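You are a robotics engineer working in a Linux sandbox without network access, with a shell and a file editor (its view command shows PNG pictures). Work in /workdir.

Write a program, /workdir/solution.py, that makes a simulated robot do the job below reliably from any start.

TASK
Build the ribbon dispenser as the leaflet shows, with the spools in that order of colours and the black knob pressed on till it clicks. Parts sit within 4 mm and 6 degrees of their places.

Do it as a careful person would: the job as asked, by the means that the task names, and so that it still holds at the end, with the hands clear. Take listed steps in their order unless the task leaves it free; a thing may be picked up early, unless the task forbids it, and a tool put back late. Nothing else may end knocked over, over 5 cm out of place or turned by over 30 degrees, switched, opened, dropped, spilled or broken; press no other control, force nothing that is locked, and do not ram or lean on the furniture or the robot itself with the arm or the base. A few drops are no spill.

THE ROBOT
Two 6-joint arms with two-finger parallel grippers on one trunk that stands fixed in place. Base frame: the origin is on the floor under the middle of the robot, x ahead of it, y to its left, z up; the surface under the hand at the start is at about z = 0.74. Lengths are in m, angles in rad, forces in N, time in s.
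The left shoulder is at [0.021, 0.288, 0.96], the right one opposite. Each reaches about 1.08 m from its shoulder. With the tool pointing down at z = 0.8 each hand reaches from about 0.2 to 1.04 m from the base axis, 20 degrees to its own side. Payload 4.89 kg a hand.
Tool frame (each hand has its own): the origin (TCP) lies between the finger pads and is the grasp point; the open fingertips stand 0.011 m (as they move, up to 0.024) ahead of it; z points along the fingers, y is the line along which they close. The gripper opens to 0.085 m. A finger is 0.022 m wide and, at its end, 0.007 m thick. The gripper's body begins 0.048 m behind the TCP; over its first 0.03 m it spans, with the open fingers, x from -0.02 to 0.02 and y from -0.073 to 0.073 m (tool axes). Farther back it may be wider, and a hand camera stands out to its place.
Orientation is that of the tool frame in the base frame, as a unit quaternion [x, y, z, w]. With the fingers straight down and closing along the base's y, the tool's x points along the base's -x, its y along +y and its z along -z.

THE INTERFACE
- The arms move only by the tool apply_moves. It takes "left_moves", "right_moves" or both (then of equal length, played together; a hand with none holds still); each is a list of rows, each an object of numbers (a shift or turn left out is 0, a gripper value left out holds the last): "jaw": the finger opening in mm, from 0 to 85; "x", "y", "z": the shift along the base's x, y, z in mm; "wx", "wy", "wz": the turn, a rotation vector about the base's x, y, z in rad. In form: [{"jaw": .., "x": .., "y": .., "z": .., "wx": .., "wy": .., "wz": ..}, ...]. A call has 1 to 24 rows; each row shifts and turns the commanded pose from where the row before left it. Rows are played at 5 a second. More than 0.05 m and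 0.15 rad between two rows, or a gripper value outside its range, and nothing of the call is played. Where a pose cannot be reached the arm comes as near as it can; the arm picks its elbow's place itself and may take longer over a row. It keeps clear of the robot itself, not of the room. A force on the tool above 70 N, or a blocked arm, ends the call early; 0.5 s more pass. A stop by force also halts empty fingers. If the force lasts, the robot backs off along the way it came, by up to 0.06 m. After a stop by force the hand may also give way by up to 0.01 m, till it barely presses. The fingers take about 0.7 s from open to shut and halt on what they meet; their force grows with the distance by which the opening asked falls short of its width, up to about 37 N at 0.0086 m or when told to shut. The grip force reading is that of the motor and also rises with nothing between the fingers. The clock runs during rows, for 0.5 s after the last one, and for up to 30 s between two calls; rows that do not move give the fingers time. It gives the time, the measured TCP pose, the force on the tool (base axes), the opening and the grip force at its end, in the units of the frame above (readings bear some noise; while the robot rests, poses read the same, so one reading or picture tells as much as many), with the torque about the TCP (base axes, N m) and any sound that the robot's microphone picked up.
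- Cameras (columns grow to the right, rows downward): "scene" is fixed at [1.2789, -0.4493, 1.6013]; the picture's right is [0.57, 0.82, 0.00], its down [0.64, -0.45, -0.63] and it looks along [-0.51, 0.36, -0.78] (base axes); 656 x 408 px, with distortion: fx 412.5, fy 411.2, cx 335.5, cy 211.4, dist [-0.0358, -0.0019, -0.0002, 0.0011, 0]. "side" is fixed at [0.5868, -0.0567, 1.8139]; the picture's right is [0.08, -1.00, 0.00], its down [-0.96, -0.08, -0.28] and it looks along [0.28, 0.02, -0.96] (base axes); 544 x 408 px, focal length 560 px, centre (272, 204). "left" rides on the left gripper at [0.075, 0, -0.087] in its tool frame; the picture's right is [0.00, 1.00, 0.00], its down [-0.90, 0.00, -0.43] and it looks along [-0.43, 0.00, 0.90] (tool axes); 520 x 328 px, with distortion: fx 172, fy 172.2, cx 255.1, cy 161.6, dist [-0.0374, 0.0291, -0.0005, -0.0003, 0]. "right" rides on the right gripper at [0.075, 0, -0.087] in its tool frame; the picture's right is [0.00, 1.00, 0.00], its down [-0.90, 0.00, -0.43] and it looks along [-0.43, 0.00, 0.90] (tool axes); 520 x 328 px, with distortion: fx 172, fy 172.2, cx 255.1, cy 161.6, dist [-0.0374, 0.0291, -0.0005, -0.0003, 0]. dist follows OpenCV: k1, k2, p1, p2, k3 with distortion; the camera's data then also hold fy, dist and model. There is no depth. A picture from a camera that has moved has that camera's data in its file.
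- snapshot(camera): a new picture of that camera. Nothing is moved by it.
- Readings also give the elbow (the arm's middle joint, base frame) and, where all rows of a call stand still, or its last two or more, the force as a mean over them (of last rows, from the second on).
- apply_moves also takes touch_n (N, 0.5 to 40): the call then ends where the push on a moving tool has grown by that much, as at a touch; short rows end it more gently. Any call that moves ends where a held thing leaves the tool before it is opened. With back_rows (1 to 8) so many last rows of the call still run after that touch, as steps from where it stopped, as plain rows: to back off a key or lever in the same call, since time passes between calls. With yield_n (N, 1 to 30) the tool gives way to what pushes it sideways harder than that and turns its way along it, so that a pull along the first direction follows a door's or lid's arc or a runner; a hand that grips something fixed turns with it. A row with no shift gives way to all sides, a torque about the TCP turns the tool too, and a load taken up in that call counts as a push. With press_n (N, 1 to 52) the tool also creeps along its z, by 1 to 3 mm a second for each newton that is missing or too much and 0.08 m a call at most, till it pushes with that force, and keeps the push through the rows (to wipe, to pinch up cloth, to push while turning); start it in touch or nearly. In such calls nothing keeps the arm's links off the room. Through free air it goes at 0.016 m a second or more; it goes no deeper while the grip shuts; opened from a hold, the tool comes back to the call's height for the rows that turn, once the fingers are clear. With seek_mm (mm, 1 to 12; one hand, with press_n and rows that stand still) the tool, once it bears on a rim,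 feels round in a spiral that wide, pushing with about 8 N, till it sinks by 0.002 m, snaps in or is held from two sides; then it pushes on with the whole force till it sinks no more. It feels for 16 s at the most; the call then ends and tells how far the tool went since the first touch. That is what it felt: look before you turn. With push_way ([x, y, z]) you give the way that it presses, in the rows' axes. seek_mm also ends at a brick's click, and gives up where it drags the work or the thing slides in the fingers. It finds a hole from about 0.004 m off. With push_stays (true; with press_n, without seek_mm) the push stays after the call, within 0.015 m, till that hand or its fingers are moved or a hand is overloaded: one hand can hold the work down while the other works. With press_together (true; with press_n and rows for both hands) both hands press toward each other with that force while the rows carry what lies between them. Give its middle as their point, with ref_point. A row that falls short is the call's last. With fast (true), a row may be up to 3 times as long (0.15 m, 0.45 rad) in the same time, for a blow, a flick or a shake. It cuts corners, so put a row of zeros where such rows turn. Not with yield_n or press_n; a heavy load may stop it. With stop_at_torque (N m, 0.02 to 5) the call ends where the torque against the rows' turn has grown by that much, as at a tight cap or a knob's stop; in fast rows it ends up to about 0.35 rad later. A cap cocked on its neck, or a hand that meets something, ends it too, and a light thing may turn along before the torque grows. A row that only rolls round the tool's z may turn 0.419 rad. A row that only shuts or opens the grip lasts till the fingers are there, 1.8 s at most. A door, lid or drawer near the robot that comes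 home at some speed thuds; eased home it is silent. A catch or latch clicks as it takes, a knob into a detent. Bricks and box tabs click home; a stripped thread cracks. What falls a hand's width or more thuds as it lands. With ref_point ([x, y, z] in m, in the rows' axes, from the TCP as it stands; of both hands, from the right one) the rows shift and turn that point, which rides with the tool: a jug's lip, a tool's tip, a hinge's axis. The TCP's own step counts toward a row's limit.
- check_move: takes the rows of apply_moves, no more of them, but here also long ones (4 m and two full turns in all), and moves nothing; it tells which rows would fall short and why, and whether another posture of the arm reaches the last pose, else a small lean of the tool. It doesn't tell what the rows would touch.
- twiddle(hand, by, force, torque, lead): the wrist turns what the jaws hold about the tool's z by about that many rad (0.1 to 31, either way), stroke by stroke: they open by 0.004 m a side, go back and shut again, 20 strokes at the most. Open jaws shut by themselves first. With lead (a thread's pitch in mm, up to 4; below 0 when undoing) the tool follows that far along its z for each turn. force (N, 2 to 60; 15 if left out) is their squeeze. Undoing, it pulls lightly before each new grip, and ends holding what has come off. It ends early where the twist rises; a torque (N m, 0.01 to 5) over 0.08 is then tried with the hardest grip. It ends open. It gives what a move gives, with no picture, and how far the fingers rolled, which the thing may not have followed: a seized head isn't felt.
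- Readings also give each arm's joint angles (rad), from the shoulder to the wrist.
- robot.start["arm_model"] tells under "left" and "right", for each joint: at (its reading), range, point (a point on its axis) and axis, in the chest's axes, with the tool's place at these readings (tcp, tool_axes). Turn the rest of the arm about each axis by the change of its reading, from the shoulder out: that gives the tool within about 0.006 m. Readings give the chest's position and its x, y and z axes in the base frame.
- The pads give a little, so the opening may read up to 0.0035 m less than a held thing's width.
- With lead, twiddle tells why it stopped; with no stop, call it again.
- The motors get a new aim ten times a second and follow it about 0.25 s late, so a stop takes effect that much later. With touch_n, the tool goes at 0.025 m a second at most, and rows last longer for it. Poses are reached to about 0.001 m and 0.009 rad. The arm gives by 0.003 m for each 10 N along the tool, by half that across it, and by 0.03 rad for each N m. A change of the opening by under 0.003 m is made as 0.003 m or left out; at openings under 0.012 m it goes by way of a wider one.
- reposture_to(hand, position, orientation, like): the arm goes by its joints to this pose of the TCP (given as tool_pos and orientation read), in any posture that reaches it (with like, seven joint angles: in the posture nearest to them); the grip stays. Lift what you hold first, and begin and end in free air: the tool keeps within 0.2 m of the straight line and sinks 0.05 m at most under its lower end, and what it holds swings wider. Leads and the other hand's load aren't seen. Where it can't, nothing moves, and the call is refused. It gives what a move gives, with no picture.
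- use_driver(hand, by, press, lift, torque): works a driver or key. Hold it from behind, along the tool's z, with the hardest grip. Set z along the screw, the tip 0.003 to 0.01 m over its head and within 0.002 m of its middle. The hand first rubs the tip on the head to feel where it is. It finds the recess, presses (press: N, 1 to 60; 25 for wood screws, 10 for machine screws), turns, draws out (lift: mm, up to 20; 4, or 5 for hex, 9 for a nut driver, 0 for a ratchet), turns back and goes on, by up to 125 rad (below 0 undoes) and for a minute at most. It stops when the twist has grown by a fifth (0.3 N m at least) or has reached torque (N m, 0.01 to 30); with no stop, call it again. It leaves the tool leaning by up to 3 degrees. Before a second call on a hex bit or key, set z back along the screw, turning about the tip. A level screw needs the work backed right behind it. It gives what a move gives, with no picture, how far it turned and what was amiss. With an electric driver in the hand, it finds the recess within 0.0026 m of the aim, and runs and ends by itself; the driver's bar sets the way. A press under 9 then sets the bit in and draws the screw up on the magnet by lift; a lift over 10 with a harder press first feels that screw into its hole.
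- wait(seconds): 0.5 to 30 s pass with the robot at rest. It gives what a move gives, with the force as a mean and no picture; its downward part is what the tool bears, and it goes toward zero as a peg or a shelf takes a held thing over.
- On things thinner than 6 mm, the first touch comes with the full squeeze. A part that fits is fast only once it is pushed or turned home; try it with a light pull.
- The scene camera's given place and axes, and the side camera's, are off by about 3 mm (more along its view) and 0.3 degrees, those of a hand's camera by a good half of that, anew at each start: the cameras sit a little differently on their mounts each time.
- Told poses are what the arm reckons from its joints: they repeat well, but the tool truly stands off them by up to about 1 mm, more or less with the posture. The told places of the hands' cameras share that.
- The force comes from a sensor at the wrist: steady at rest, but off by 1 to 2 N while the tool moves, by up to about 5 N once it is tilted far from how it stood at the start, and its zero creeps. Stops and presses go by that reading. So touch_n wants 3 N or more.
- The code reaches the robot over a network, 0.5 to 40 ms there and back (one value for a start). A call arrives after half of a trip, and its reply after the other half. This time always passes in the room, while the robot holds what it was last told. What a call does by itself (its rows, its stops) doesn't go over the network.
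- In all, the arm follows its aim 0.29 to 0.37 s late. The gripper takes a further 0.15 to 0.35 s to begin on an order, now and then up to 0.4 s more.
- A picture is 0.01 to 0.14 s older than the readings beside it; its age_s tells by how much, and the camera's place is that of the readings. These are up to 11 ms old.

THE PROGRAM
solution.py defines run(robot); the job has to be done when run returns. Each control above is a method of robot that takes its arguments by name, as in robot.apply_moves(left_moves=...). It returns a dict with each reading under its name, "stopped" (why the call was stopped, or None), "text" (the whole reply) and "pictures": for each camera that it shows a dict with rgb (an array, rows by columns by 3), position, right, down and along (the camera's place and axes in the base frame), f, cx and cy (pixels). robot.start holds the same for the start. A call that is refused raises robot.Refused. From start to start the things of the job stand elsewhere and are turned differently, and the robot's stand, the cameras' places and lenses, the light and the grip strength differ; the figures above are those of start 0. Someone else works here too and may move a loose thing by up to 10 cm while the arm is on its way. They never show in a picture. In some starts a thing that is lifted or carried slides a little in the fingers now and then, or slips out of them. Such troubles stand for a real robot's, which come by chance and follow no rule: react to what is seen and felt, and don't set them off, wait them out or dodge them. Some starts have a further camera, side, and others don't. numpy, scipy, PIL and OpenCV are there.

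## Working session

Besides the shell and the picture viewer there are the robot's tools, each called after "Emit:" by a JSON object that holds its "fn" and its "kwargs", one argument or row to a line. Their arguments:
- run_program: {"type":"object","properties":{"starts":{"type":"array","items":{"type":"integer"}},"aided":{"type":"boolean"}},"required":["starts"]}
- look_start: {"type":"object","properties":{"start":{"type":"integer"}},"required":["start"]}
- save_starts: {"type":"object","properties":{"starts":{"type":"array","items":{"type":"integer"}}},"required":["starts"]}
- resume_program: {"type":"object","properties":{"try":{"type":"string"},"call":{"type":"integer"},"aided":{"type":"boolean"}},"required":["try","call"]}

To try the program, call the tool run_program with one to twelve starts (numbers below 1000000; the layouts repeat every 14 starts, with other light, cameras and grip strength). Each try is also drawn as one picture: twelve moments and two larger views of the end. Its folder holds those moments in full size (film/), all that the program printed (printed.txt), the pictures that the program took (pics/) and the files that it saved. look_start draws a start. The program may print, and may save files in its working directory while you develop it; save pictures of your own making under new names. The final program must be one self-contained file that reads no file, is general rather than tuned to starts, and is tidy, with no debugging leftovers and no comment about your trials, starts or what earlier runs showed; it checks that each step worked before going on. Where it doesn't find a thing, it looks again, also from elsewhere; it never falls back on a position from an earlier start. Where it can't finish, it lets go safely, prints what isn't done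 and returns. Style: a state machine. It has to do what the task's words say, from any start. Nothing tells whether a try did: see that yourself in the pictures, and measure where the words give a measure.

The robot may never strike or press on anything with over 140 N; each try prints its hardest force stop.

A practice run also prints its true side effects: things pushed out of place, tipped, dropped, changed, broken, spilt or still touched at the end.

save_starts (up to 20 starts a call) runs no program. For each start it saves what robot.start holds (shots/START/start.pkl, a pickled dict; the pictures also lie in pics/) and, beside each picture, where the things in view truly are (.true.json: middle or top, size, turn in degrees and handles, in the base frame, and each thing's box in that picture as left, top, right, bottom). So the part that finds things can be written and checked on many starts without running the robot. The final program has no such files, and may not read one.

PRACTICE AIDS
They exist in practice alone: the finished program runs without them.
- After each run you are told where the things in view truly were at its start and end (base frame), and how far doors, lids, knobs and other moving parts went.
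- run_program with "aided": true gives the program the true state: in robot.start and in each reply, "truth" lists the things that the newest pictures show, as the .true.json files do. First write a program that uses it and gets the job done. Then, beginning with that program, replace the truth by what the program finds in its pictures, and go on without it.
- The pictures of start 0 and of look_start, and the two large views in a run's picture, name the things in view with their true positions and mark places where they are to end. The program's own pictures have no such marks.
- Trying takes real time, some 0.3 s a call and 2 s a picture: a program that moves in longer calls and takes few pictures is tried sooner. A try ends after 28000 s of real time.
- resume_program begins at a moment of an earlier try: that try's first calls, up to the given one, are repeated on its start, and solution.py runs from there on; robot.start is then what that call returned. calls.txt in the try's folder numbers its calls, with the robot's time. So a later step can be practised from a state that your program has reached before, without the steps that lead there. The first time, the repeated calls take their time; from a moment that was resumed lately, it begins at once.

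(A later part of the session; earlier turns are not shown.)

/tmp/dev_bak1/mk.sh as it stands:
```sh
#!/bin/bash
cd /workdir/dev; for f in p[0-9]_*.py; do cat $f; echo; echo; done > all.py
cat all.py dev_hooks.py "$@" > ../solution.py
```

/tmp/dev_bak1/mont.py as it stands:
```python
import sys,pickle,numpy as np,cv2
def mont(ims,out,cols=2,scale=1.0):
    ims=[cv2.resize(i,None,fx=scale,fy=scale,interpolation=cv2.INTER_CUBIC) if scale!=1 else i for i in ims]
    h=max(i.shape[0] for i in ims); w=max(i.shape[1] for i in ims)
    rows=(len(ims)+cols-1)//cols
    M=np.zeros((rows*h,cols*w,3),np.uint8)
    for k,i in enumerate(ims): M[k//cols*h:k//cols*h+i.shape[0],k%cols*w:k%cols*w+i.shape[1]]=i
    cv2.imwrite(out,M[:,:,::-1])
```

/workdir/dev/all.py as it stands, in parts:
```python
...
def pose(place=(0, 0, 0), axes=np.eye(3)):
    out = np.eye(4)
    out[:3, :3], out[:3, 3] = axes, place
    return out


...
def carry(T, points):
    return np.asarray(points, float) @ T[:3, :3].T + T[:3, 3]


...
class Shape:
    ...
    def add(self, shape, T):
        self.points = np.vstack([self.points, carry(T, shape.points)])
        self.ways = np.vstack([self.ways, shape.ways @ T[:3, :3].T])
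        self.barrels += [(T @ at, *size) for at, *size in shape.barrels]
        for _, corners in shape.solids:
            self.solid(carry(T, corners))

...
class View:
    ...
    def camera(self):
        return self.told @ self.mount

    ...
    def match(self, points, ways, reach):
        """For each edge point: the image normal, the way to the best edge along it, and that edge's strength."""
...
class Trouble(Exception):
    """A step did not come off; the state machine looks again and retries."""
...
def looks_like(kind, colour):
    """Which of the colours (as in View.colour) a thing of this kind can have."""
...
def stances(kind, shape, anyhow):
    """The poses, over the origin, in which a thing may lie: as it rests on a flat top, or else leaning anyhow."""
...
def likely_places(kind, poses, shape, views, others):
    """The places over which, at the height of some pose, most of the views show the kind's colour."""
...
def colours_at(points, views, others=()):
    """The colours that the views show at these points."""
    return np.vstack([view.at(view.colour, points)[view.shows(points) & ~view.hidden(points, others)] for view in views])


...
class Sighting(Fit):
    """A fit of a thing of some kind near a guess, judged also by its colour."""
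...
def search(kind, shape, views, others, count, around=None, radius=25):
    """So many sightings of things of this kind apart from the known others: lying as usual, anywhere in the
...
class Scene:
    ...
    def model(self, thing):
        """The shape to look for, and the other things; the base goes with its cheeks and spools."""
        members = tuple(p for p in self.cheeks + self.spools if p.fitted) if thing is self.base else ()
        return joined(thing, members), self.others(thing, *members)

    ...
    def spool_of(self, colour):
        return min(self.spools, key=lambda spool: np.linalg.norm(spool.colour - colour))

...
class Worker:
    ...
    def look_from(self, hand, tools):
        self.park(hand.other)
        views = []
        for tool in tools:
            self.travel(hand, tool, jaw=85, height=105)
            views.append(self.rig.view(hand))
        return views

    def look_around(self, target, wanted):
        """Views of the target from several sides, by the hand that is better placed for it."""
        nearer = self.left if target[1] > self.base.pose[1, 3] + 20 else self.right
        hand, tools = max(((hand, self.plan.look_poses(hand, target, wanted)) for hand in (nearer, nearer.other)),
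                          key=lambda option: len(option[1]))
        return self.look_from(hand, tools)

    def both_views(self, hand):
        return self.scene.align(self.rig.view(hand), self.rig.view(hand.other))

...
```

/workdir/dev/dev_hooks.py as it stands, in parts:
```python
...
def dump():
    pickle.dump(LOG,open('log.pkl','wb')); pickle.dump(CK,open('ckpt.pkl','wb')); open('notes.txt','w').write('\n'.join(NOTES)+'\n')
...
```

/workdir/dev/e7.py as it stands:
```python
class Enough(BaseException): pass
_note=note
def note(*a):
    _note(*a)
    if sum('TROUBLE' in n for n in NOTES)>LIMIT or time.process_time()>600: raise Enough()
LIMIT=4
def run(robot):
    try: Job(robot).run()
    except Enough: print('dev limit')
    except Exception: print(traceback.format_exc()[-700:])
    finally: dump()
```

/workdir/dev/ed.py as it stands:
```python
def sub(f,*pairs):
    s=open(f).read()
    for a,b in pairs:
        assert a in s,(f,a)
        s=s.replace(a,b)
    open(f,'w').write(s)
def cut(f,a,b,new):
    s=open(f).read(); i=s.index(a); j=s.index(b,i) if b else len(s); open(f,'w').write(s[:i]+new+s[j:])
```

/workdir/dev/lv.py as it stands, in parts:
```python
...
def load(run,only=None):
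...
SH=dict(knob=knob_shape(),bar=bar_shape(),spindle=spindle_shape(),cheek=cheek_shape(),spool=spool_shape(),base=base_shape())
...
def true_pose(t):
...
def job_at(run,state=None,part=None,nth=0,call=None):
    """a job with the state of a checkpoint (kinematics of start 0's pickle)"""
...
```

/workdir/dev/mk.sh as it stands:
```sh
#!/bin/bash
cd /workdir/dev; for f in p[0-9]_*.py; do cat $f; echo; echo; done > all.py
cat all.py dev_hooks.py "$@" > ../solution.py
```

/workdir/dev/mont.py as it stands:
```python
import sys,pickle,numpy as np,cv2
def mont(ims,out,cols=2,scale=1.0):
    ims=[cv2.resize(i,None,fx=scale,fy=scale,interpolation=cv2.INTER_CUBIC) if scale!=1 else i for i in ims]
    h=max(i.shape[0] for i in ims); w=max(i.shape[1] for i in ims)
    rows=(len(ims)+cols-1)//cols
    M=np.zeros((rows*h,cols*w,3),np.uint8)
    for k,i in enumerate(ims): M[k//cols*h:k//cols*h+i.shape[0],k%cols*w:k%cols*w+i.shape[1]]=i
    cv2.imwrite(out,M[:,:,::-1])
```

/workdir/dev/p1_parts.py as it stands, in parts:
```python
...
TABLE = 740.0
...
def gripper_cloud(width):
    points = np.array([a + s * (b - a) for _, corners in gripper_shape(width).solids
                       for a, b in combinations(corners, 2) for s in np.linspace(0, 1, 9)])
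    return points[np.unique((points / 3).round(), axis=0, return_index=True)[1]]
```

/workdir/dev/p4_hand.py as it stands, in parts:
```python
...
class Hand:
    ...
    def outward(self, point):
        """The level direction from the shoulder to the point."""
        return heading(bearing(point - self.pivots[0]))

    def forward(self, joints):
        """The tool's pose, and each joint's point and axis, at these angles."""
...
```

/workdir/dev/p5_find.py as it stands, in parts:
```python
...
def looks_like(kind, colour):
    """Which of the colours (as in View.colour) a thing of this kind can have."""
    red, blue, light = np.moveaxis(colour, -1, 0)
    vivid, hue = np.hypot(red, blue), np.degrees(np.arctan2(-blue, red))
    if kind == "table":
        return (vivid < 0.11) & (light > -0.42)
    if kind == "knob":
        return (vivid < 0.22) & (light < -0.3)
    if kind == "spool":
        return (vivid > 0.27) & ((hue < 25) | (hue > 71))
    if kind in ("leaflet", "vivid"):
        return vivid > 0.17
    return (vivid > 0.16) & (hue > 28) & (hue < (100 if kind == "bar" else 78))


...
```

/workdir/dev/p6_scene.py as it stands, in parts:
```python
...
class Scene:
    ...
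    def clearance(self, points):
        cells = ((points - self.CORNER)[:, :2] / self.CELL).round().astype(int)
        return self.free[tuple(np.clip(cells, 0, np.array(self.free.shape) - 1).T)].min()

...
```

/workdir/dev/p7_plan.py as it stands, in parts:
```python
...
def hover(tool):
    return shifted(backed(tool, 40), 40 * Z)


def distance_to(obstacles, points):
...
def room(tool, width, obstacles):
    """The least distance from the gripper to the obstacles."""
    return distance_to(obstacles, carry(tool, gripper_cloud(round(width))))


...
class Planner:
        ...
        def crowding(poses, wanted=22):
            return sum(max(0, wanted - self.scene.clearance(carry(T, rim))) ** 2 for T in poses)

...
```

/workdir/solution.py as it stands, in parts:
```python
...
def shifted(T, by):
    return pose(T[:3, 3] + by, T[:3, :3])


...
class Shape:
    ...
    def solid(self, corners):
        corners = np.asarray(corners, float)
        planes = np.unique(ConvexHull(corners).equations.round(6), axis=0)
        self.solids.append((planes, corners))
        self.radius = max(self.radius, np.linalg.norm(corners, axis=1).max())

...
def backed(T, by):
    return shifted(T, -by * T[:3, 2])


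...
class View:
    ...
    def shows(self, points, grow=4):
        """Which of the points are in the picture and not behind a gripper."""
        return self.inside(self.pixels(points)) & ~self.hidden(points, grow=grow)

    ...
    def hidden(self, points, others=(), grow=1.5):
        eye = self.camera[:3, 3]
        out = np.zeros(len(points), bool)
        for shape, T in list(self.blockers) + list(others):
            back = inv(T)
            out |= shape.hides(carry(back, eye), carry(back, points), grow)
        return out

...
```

```bash
cd /workdir/dev; cat > t22.py <<'E'
from lv import *
run='017_start29'; V=load(run,range(110,120))
job=job_at(run,call=340); s=job.scene; views=V[110:117]
print([ (p.name,None if p.pose is None else p.pose[:3,3],p.colour*100) for p in s.spools])
T=pose((842,319,757)); sp=s.spools[3]; sp.pose=None; shape,others=s.model(sp)
seen=Sighting('spool',shape,T,views,others,(3,2,1.5)); print(seen.share,seen.weakest,seen.tint,seen.sound,seen.colour, seen.colour is not None and s.spool_of(seen.colour).name)
for v in views:
    c=colours_at(carry(T,shape.marks),[v],others)
    if len(c): print(np.median(c,0)*100,looks_like('spool',c).mean())
poses=stances('spool',shape,False); pl=likely_places('spool',poses,shape,views,others); print(len(pl),np.linalg.norm(pl[:,:2]-[842,319],axis=1).min())
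for x in search('spool',shape,views,others,10): print(x.pose[:3,3],'%.2f %.2f %.2f'%(x.share,x.weakest,x.tint),x.sound,x.colour)
mont([v.rgb for v in V[110:113]]+[V[118].rgb],'/tmp/m.png',2)
E
./py t22.py
```

```text
[('spool 1', array([782.9,  63.7, 785.2]), array([34.7, 59.9], dtype=float32)), ('spool 2', array([782.9,  37.5, 785.2]), array([-79.1,   6.2], dtype=float32)), ('spool 3', array([782.9,  11.3, 785.2]), array([  1.5, -61.7], dtype=float32)), ('spool 4', array([757.8, 273.7, 757. ]), array([24.8, 17.5], dtype=float32)), ('spool 5', array([887.4, 253.4, 757.2]), array([81.7,  1.1], dtype=float32))]
0.8839285714285714 0.8175293321558855 0.54 True [0.3 0.2] spool 4
[18.9 15.6  1.9] 0.1875
[30.4 17.9 -7.8] 1.0
[20.5 15.6  6.6] 0.3125
[ 27.5  16.4 -69.4] 0.5625
137 44.82186966202994
```

View /tmp/m.png

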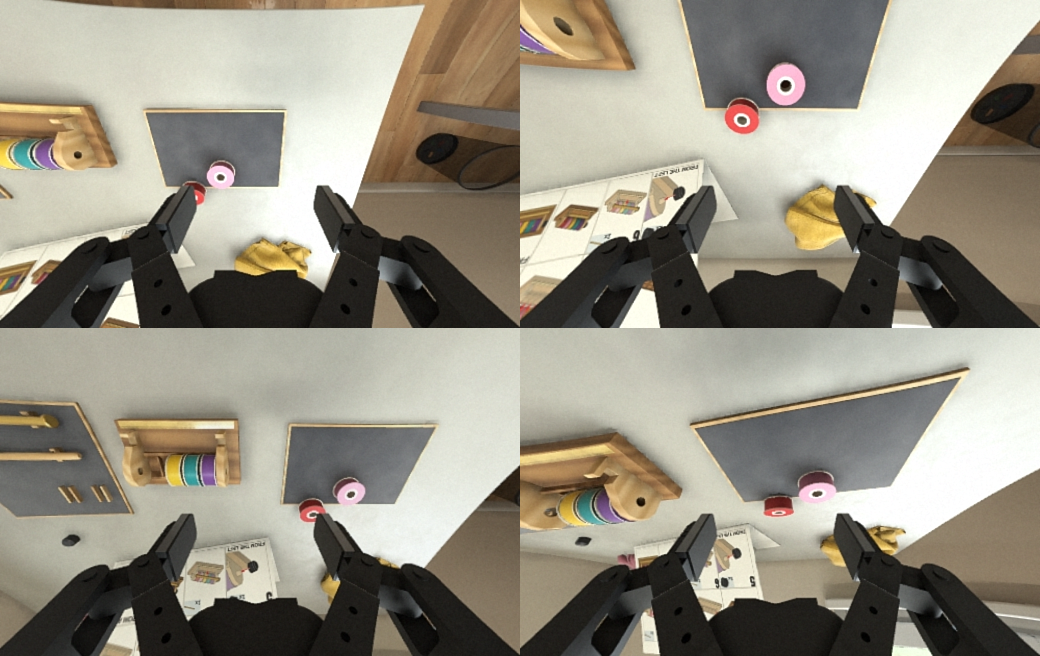

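```bash
cd /workdir/dev; cat > t23.py <<'E'
from lv import *
import glob,os
out=[]
for d in sorted(glob.glob('/workdir/runs/01[2-7]_start*')):
    run=os.path.basename(d)
    if not os.path.exists(d+'/rgb.bin'): continue
    L=pickle.load(open(d+'/log.pkl','rb'))
    idx=[k for k,l in enumerate(L) if any(n.startswith(('confirm','  found')) for n,_,_ in l.get('fits',[]))][:22:2]
    idx=sorted(set(idx+[k-1 for k in idx if k>0]))
    V=load(run,idx)
    for k in idx:
        v=V[k]
        for t in v.log.get('truth') or []:
            kind,T=true_pose(t)
            if kind not in SH or kind=='base': continue
            if kind=='spool' and T[2,3]>760: continue
            if np.linalg.norm(T[:3,3]-v.camera[:3,3])>430: continue
            if kind=='spool': pts=carry(T,SH[kind].marks+11*Z)
            else: pts=carry(T,SH[kind].marks)
            c=colours_at(pts,[v])
            if len(c)>=0.8*len(pts): out.append((run,k,t['name'].split()[0] if kind=='spool' else kind,kind,c))
pickle.dump(out,open('/tmp/cols.pkl','wb'))
E
time ./py t23.py; cat > t24.py <<'E'
from lv import *
out=pickle.load(open('/tmp/cols.pkl','rb'))
for n in sorted({o[2] for o in out}):
    O=[o for o in out if o[2]==n]; m=np.array([np.median(o[4],0) for o in O]); viv=np.hypot(m[:,0],m[:,1]); hue=np.degrees(np.arctan2(-m[:,1],m[:,0]))
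    if n=='teal': hue%=360
    sh=np.array([looks_like(o[3],o[4]).mean() for o in O]); q=[0,1,5,50,95,99,100]
    print(n,len(O),'viv',np.percentile(viv*100,q).round(),'hue',np.percentile(hue,q).round(),'light',np.percentile(m[:,2]*100,q).round(),'ok<.5: %.3f'%(sh<.5).mean())
    R={}
    for o,x in zip(O,sh): R.setdefault(o[0],[]).append(x)
    print('    worst runs',sorted((round(float(np.mean(x)),2),r) for r,x in R.items())[:4])
E
./py t24.py
```

```text
bar 244 viv [16. 30. 34. 55. 67. 72. 76.] hue [ 64.  64.  68.  73.  76.  78. 106.] light [-72. -67. -55. -21.  -3.  -0.  40.] ok<.5: 0.004
    worst runs [(0.91, '012_start24'), (0.98, '012_start23'), (0.99, '017_start35'), (1.0, '012_start14')]
cheek 1668 viv [ 4.  9. 18. 38. 48. 52. 82.] hue [-174.  -55.  -28.   57.   60.   62.   72.] light [-162. -109.  -90.  -53.  -13.   -5.    4.] ok<.5: 0.136
    worst runs [(0.78, '012_start19'), (0.8, '013_start17'), (0.81, '013_start22'), (0.82, '013_start26')]
knob 267 viv [ 0.  2.  3.  6.  8. 18. 37.] hue [-180. -136. -111.  -91.   11.   47.   73.] light [-167. -161. -147. -113.  -86.  -61.  -17.] ok<.5: 0.015
    worst runs [(0.71, '012_start23'), (0.73, '013_start16'), (0.83, '017_start32'), (0.9, '015_start116')]
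pink 476 viv [ 3. 26. 32. 44. 49. 51. 51.] hue [-72. -42. -36. -27. -24. -21.  57.] light [-166.  -36.  -17.    4.   19.   30.   32.] ok<.5: 0.021
    worst runs [(0.72, '013_start26'), (0.77, '017_start30'), (0.82, '013_start19'), (0.82, '015_start113')]
purple 101 viv [40. 46. 62. 76. 82. 82. 83.] hue [-65. -63. -62. -60. -58. -58. -57.] light [-84. -73. -63. -44. -29.  -8.  -6.] ok<.5: 0.000
    worst runs [(0.94, '014_start104'), (0.97, '015_start117'), (1.0, '012_start16'), (1.0, '013_start18')]
red 229 viv [ 30.  45.  51.  90. 111. 115. 121.] hue [-11.  -7.  -5.  -2.   0.   1.   3.] light [-99. -96. -81. -62. -11.  -1.   9.] ok<.5: 0.000
    worst runs [(0.71, '012_start18'), (0.81, '017_start29'), (0.83, '015_start117'), (0.84, '012_start15')]
spindle 355 viv [12. 15. 20. 34. 39. 41. 43.] hue [-22. -19.  -2.  59.  61.  62.  72.] light [-72. -59. -45. -19.  -5.  -0.   2.] ok<.5: 0.082
    worst runs [(0.54, '013_start17'), (0.65, '013_start16'), (0.71, '013_start22'), (0.72, '013_start19')]
teal 332 viv [ 11.  45.  59.  92. 108. 112. 113.] hue [ 36. 183. 183. 185. 186. 188. 190.] light [-91. -81. -67. -46. -24. -18.  -2.] ok<.5: 0.003
    worst runs [(0.85, '014_start102'), (0.88, '013_start17'), (0.92, '015_start122'), (0.94, '013_start22')]
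yellow 132 viv [ 32.  49.  57.  97. 130. 134. 138.] hue [78. 80. 81. 82. 88. 93. 96.] light [-65. -64. -50. -21.  -4.   3.   9.] ok<.5: 0.000
    worst runs [(0.96, '015_start116'), (1.0, '012_start15'), (1.0, '012_start16'), (1.0, '013_start20')]
real	0m58.788s
user	0m52.228s
sys	0m1.762s
```

```bash
cd /workdir/dev; cat > /tmp/ed2.py <<'E'
from ed import *
sub('p5_find.py',
('''        return (vivid > 0.27) & ((hue < 25) | (hue > 71))
''','''        pale_pink = (vivid > 0.13) & (hue > -75) & (hue < 0) & (light > -0.3)
        return pale_pink | ((vivid > 0.27) & ((hue < 25) | (hue > 71)))
'''))
E
PYTHONPATH=. ./py /tmp/ed2.py; ./mk.sh e7.py; ./py t22.py | tail -8;  ./py t24.py | grep -A1 pink; cat > t25.py <<'E'
import re,glob,numpy as np,itertools
rows=[]
for f in sorted(glob.glob('/workdir/runs/01[2-7]*/notes.txt')):
    s=open(f).read()
    m=re.search(r'bands (.*)',s); c=re.search(r'colours \[(.*?)\] \[(.*?)\]',s)
    if not m: continue
    b=np.array([float(x) for x in re.findall(r'-?\d+\.\d*',m.group(1))]).reshape(5,2)
    d=min(np.linalg.norm(a-e) for a,e in itertools.combinations(list(b)+[np.zeros(2)],2))
    rows.append((round(d),f.split('/')[3],b[3],c and c.group(2)))
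for r in sorted(rows,key=lambda r:r[0])[:6]: print(r)
print(len(rows),[r[1] for r in rows if not r[3]]); print(np.max([[float(x) for x in r[3].split()] for r in rows if r[3]],0))
E
./py t25.py
```

```text
[('spool 1', array([782.9,  63.7, 785.2]), array([34.7, 59.9], dtype=float32)), ('spool 2', array([782.9,  37.5, 785.2]), array([-79.1,   6.2], dtype=float32)), ('spool 3', array([782.9,  11.3, 785.2]), array([  1.5, -61.7], dtype=float32)), ('spool 4', array([757.8, 273.7, 757. ]), array([24.8, 17.5], dtype=float32)), ('spool 5', array([887.4, 253.4, 757.2]), array([81.7,  1.1], dtype=float32))]
0.8839285714285714 0.8175293321558855 0.96 True [0.3 0.2] spool 4
[18.9 15.6  1.9] 1.0
[30.4 17.9 -7.8] 1.0
[20.5 15.6  6.6] 0.875
[ 27.5  16.4 -69.4] 0.8125
380 1.0
[841.1 318.4 757.9] 0.89 0.82 0.96 True [0.3 0.2]
pink 476 viv [ 3. 26. 32. 44. 49. 51. 51.] hue [-72. -42. -36. -27. -24. -21.  57.] light [-166.  -36.  -17.    4.   19.   30.   32.] ok<.5: 0.006
    worst runs [(0.72, '013_start26'), (0.88, '017_start36'), (0.91, '013_start14'), (0.92, '012_start21')]
(37, '015_start119', array([43.9, 11.4]), '15.8 12.6  5.  14.9 11.2')
(38, '013_start25', array([47.2, 15.7]), '12.7  7.4  9.2  7.9  6.8')
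(38, '015_start120', array([45.6, 15.6]), '11.5  3.5  5.4  9.1  3.6')
(38, '017_start34', array([44.3, 12.5]), '12.8  7.3 12.7 15.1 13.3')
(39, '012_start18', array([44.9, 16.8]), '8.8 4.4 5.9 5.8 3.4')
(39, '013_start18', array([44.6, 16.9]), ' 9.4 11.6  3.   5.3  4. ')
57 ['014_start102', '017_start30']
[15.8 20.2 60.  22.5 30.1]
```

```bash
cd /workdir/dev; cat > /tmp/ed3.py <<'E'
from ed import *
sub('p8_job.py',
('''                          key=lambda option: len(option[1]))
        return self.look_from(hand, tools)
''','''                          key=lambda option: len(option[1]))
        if not tools:
            raise Trouble("no hand can look at %s" % target.round())
        return self.look_from(hand, tools)
'''))
E
PYTHONPATH=. ./py /tmp/ed3.py; cat > final.sh <<'E'
#!/bin/bash
# builds the clean solution.py
cd /workdir/dev; ./mk.sh e7.py
python3 - <<'P'
import re
s=open('/workdir/dev/all.py').read()
s=''.join(l for l in s.splitlines(True) if not re.match(r'\s*(note\(|self\.views=views)',l)).rstrip()+'\n'
assert 'note(' not in s
compile(s,'solution','exec')
open('/workdir/solution.py','w').write(s)
P
wc /workdir/solution.py
E
chmod +x final.sh; ./final.sh; python3 -m pyflakes ../solution.py 2>&1 | head; awk 'length>120{print FILENAME": "FNR": "length}' ../solution.py | wc -l; awk 'length>126{print FNR": "$0}' ../solution.py; python3 - <<'E'
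import ast,re
s=open('/workdir/solution.py').read(); t=ast.parse(s)
names=set()
for n in ast.walk(t):
    if isinstance(n,(ast.FunctionDef,ast.ClassDef)): names.add(n.name)
    if isinstance(n,ast.Name) and isinstance(n.ctx,ast.Store): names.add(n.id)
    if isinstance(n,ast.Attribute) and isinstance(n.ctx,ast.Store): names.add(n.attr)
    if isinstance(n,ast.alias): names.add(n.asname or n.name)
    if isinstance(n,ast.arg): names.add(n.arg)
print([n for n in sorted(names) if len(re.findall(r'\b%s\b'%n,s))<2])
for f in ast.walk(t):
    if isinstance(f,ast.FunctionDef):
        st={n.id for n in ast.walk(f) if isinstance(n,ast.Name) and isinstance(n.ctx,ast.Store)}|{a.arg for a in f.args.args}
        ld={n.id for n in ast.walk(f) if isinstance(n,ast.Name) and isinstance(n.ctx,ast.Load)}
        if st-ld-{'_','self'}: print(f.name,st-ld-{'_','self'})
at={n.attr for n in ast.walk(t) if isinstance(n,ast.Attribute) and isinstance(n.ctx,ast.Store)}-{n.attr for n in ast.walk(t) if isinstance(n,ast.Attribute) and isinstance(n.ctx,ast.Load)}; print(at)
E
```

```text
 1927 12066 97602 /workdir/solution.py
python3.13: No module named pyflakes
16
1808:         wanted = [thing for thing in (self.base, scene.leaflet) if thing.pose is None or (self.calibrated and thing is self.base)]
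['audit', 'check', 'finish', 'hand_over', 'inspect', 'lay_down', 'read_leaflet', 'recover', 'set_base', 'survey']
set()
```

```bash
cd /workdir/dev; awk 'length>120 && $0 !~ /^ *note\(/ {print FILENAME":"FNR": "$0}' p[0-9]_*.py
```

```text
p1_parts.py:97:     """A point of the printed sheet. The leaflet's frame lies in the middle of its lower edge, y away from the reader."""
p1_parts.py:130:     shape.solid([(side * x, y, z) for side in (-1, 1) for y in (-36, 36) for x, z in ((20, -63), (37, -85), (42, -240))])
p4_hand.py:80:             clear = min(self.forward(joints)[1][2:, 1].min() - 55, carry(goal, gripper_cloud(85))[:, 1].min()) > self.wall
p5_find.py:123:     column, row = (np.clip(offsets @ linear[..., k], 0, size - 1).astype(np.int32) for k, size in enumerate((width, height)))
p5_find.py:130:     return np.vstack([view.at(view.colour, points)[view.shows(points) & ~view.hidden(points, others)] for view in views])
p5_find.py:163:         places = places[(np.linalg.norm(places[:, None, :2] - np.reshape(around, (-1, 3))[:, :2], axis=2) < radius).any(1)]
p6_scene.py:93:         return part.fitted and part is not self.bar and (self.clicked or (self.spindle.fitted and part is not self.spindle))
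p6_scene.py:103:             twins = [(twin.shape, twin.pose) for twin in self.parts if twin.kind == thing.kind and twin.pose is not None]
p7_plan.py:59:         for distance, lean, swing in ((240, 30, 0), (245, 38, 0), (260, 44, 0), (260, 44, -15), (260, 44, 15), (300, 48, 0)):
p7_plan.py:66:         """Poses that lead from this one up to the height, and away from the leaflet. A part goes no higher than it must."""
p7_plan.py:71:             ups = [shifted(T, (TABLE + height - T[2, 3]) * Z - inward * hand.outward(T[:3, 3])) for inward in (0, 15, 30, 50)]
p7_plan.py:99:             return crowding(at(place, share) for place in np.linspace(a, b, 6)) + 0.2 * np.linalg.norm(np.subtract(a, b))
p7_plan.py:189:             if (len(spots) < 8 and self.scene.clearance(spot[None]) > 32 and distance_to(obstacles, spot[None] + 5 * Z) > 48
p7_plan.py:260:                     clear = min(room(at, opened.opening, obstacles) for at in (T, backed(T, 15), backed(T, 32), hover(T)))
p8_job.py:342:         wanted = [thing for thing in (self.base, scene.leaflet) if thing.pose is None or (self.calibrated and thing is self.base)]
p8_job.py:387:         target = part.last_pose[:3, 3] * [1, 1, 0] + (TABLE + 20) * Z if lost else carry(part.pose, part.shape.marks.mean(0))
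```

```bash
cd /workdir/dev; cat > /tmp/ed4.py <<'E'
from ed import *
sub('p1_parts.py',
('''"""A point of the printed sheet. The leaflet's frame lies in the middle of its lower edge, y away from the reader."""''',
 '''"""A point of the printed sheet. The leaflet's frame is in the middle of its lower edge, y away from the reader."""'''),
('''    shape.solid([(side * x, y, z) for side in (-1, 1) for y in (-36, 36) for x, z in ((20, -63), (37, -85), (42, -240))])
''','''    body = ((20, -63), (37, -85), (42, -240))
    shape.solid([(side * x, y, z) for side in (-1, 1) for y in (-36, 36) for x, z in body])
'''))
sub('p4_hand.py',
('''            clear = min(self.forward(joints)[1][2:, 1].min() - 55, carry(goal, gripper_cloud(85))[:, 1].min()) > self.wall
            if not (solved and inside and clear and joints[2] > 0.3 and 0.25 < joints[4] < 2.8):
''','''            rightmost = min(self.forward(joints)[1][2:, 1].min() - 55, carry(goal, gripper_cloud(85))[:, 1].min())
            if not (solved and inside and rightmost > self.wall and joints[2] > 0.3 and 0.25 < joints[4] < 2.8):
'''))
sub('p5_find.py',
('''    column, row = (np.clip(offsets @ linear[..., k], 0, size - 1).astype(np.int32) for k, size in enumerate((width, height)))
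''','''    column, row = (np.clip(offsets @ linear[..., k], 0, size - 1).astype(np.int32)
                   for k, size in enumerate((width, height)))
'''),
('''    return np.vstack([view.at(view.colour, points)[view.shows(points) & ~view.hidden(points, others)] for view in views])
''','''    return np.vstack([view.at(view.colour, points)[view.shows(points) & ~view.hidden(points, others)]
                      for view in views])
'''),
('''        places = places[(np.linalg.norm(places[:, None, :2] - np.reshape(around, (-1, 3))[:, :2], axis=2) < radius).any(1)]
''','''        apart = np.linalg.norm(places[:, None, :2] - np.reshape(around, (-1, 3))[:, :2], axis=2)
        places = places[(apart < radius).any(1)]
'''))
sub('p6_scene.py',
('''        return part.fitted and part is not self.bar and (self.clicked or (self.spindle.fitted and part is not self.spindle))
''','''        locked = self.clicked or (self.spindle.fitted and part is not self.spindle)
        return locked and part.fitted and part is not self.bar
'''),
('''            twins = [(twin.shape, twin.pose) for twin in self.parts if twin.kind == thing.kind and twin.pose is not None]
''','''            twins = [(p.shape, p.pose) for p in self.parts if p.kind == thing.kind and p.pose is not None]
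'''))
sub('p7_plan.py',
('''        for distance, lean, swing in ((240, 30, 0), (245, 38, 0), (260, 44, 0), (260, 44, -15), (260, 44, 15), (300, 48, 0)):
''','''        for distance, lean, swing in ((240, 30, 0), (245, 38, 0), (260, 44, 0), (260, 44, -15), (260, 44, 15),
                                      (300, 48, 0)):
'''),
('''"""Poses that lead from this one up to the height, and away from the leaflet. A part goes no higher than it must."""''',
 '''"""Poses that lead from this one up to the height (with a part: just over all), and away from the leaflet."""'''),
('''            ups = [shifted(T, (TABLE + height - T[2, 3]) * Z - inward * hand.outward(T[:3, 3])) for inward in (0, 15, 30, 50)]
''','''            ups = [shifted(T, (TABLE + height - T[2, 3]) * Z - inward * hand.outward(T[:3, 3]))
                   for inward in (0, 15, 30, 50)]
'''),
('''            return crowding(at(place, share) for place in np.linspace(a, b, 6)) + 0.2 * np.linalg.norm(np.subtract(a, b))
''','''            length = np.linalg.norm(np.subtract(a, b))
            return crowding(at(place, share) for place in np.linspace(a, b, 6)) + 0.2 * length
'''),
('''            if (len(spots) < 8 and self.scene.clearance(spot[None]) > 32 and distance_to(obstacles, spot[None] + 5 * Z) > 48
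                    and all(np.linalg.norm(spot - other) > 45 for other in spots) and spot[0] < 900 + 40 * (not spots)):
''','''            if (len(spots) < 8 and spot[0] < 900 + 40 * (not spots) and self.scene.clearance(spot[None]) > 32
                    and distance_to(obstacles, spot[None] + 5 * Z) > 48
                    and all(np.linalg.norm(spot - other) > 45 for other in spots)):
'''),
('''                    clear = min(room(at, opened.opening, obstacles) for at in (T, backed(T, 15), backed(T, 32), hover(T)))
''','''                    clear = min(room(at, opened.opening, obstacles)
                                for at in (T, backed(T, 15), backed(T, 32), hover(T)))
'''))
sub('p8_job.py',
('''        wanted = [thing for thing in (self.base, scene.leaflet) if thing.pose is None or (self.calibrated and thing is self.base)]
''','''        wanted = [thing for thing in (self.base, scene.leaflet)
                  if thing.pose is None or (self.calibrated and thing is self.base)]
'''),
('''        target = part.last_pose[:3, 3] * [1, 1, 0] + (TABLE + 20) * Z if lost else carry(part.pose, part.shape.marks.mean(0))
''','''        target = (part.last_pose[:3, 3] * [1, 1, 0] + (TABLE + 20) * Z if lost
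                  else carry(part.pose, part.shape.marks.mean(0)))
'''))
E
PYTHONPATH=. ./py /tmp/ed4.py; ./final.sh; awk 'length>120' ../solution.py; ./py t22.py | tail -1; cp ../solution.py /workdir/dev/old/final_a.py
```

```text
 1939 12076 97862 /workdir/solution.py
[841.1 318.4 757.9] 0.89 0.82 0.96 True [0.3 0.2]
```

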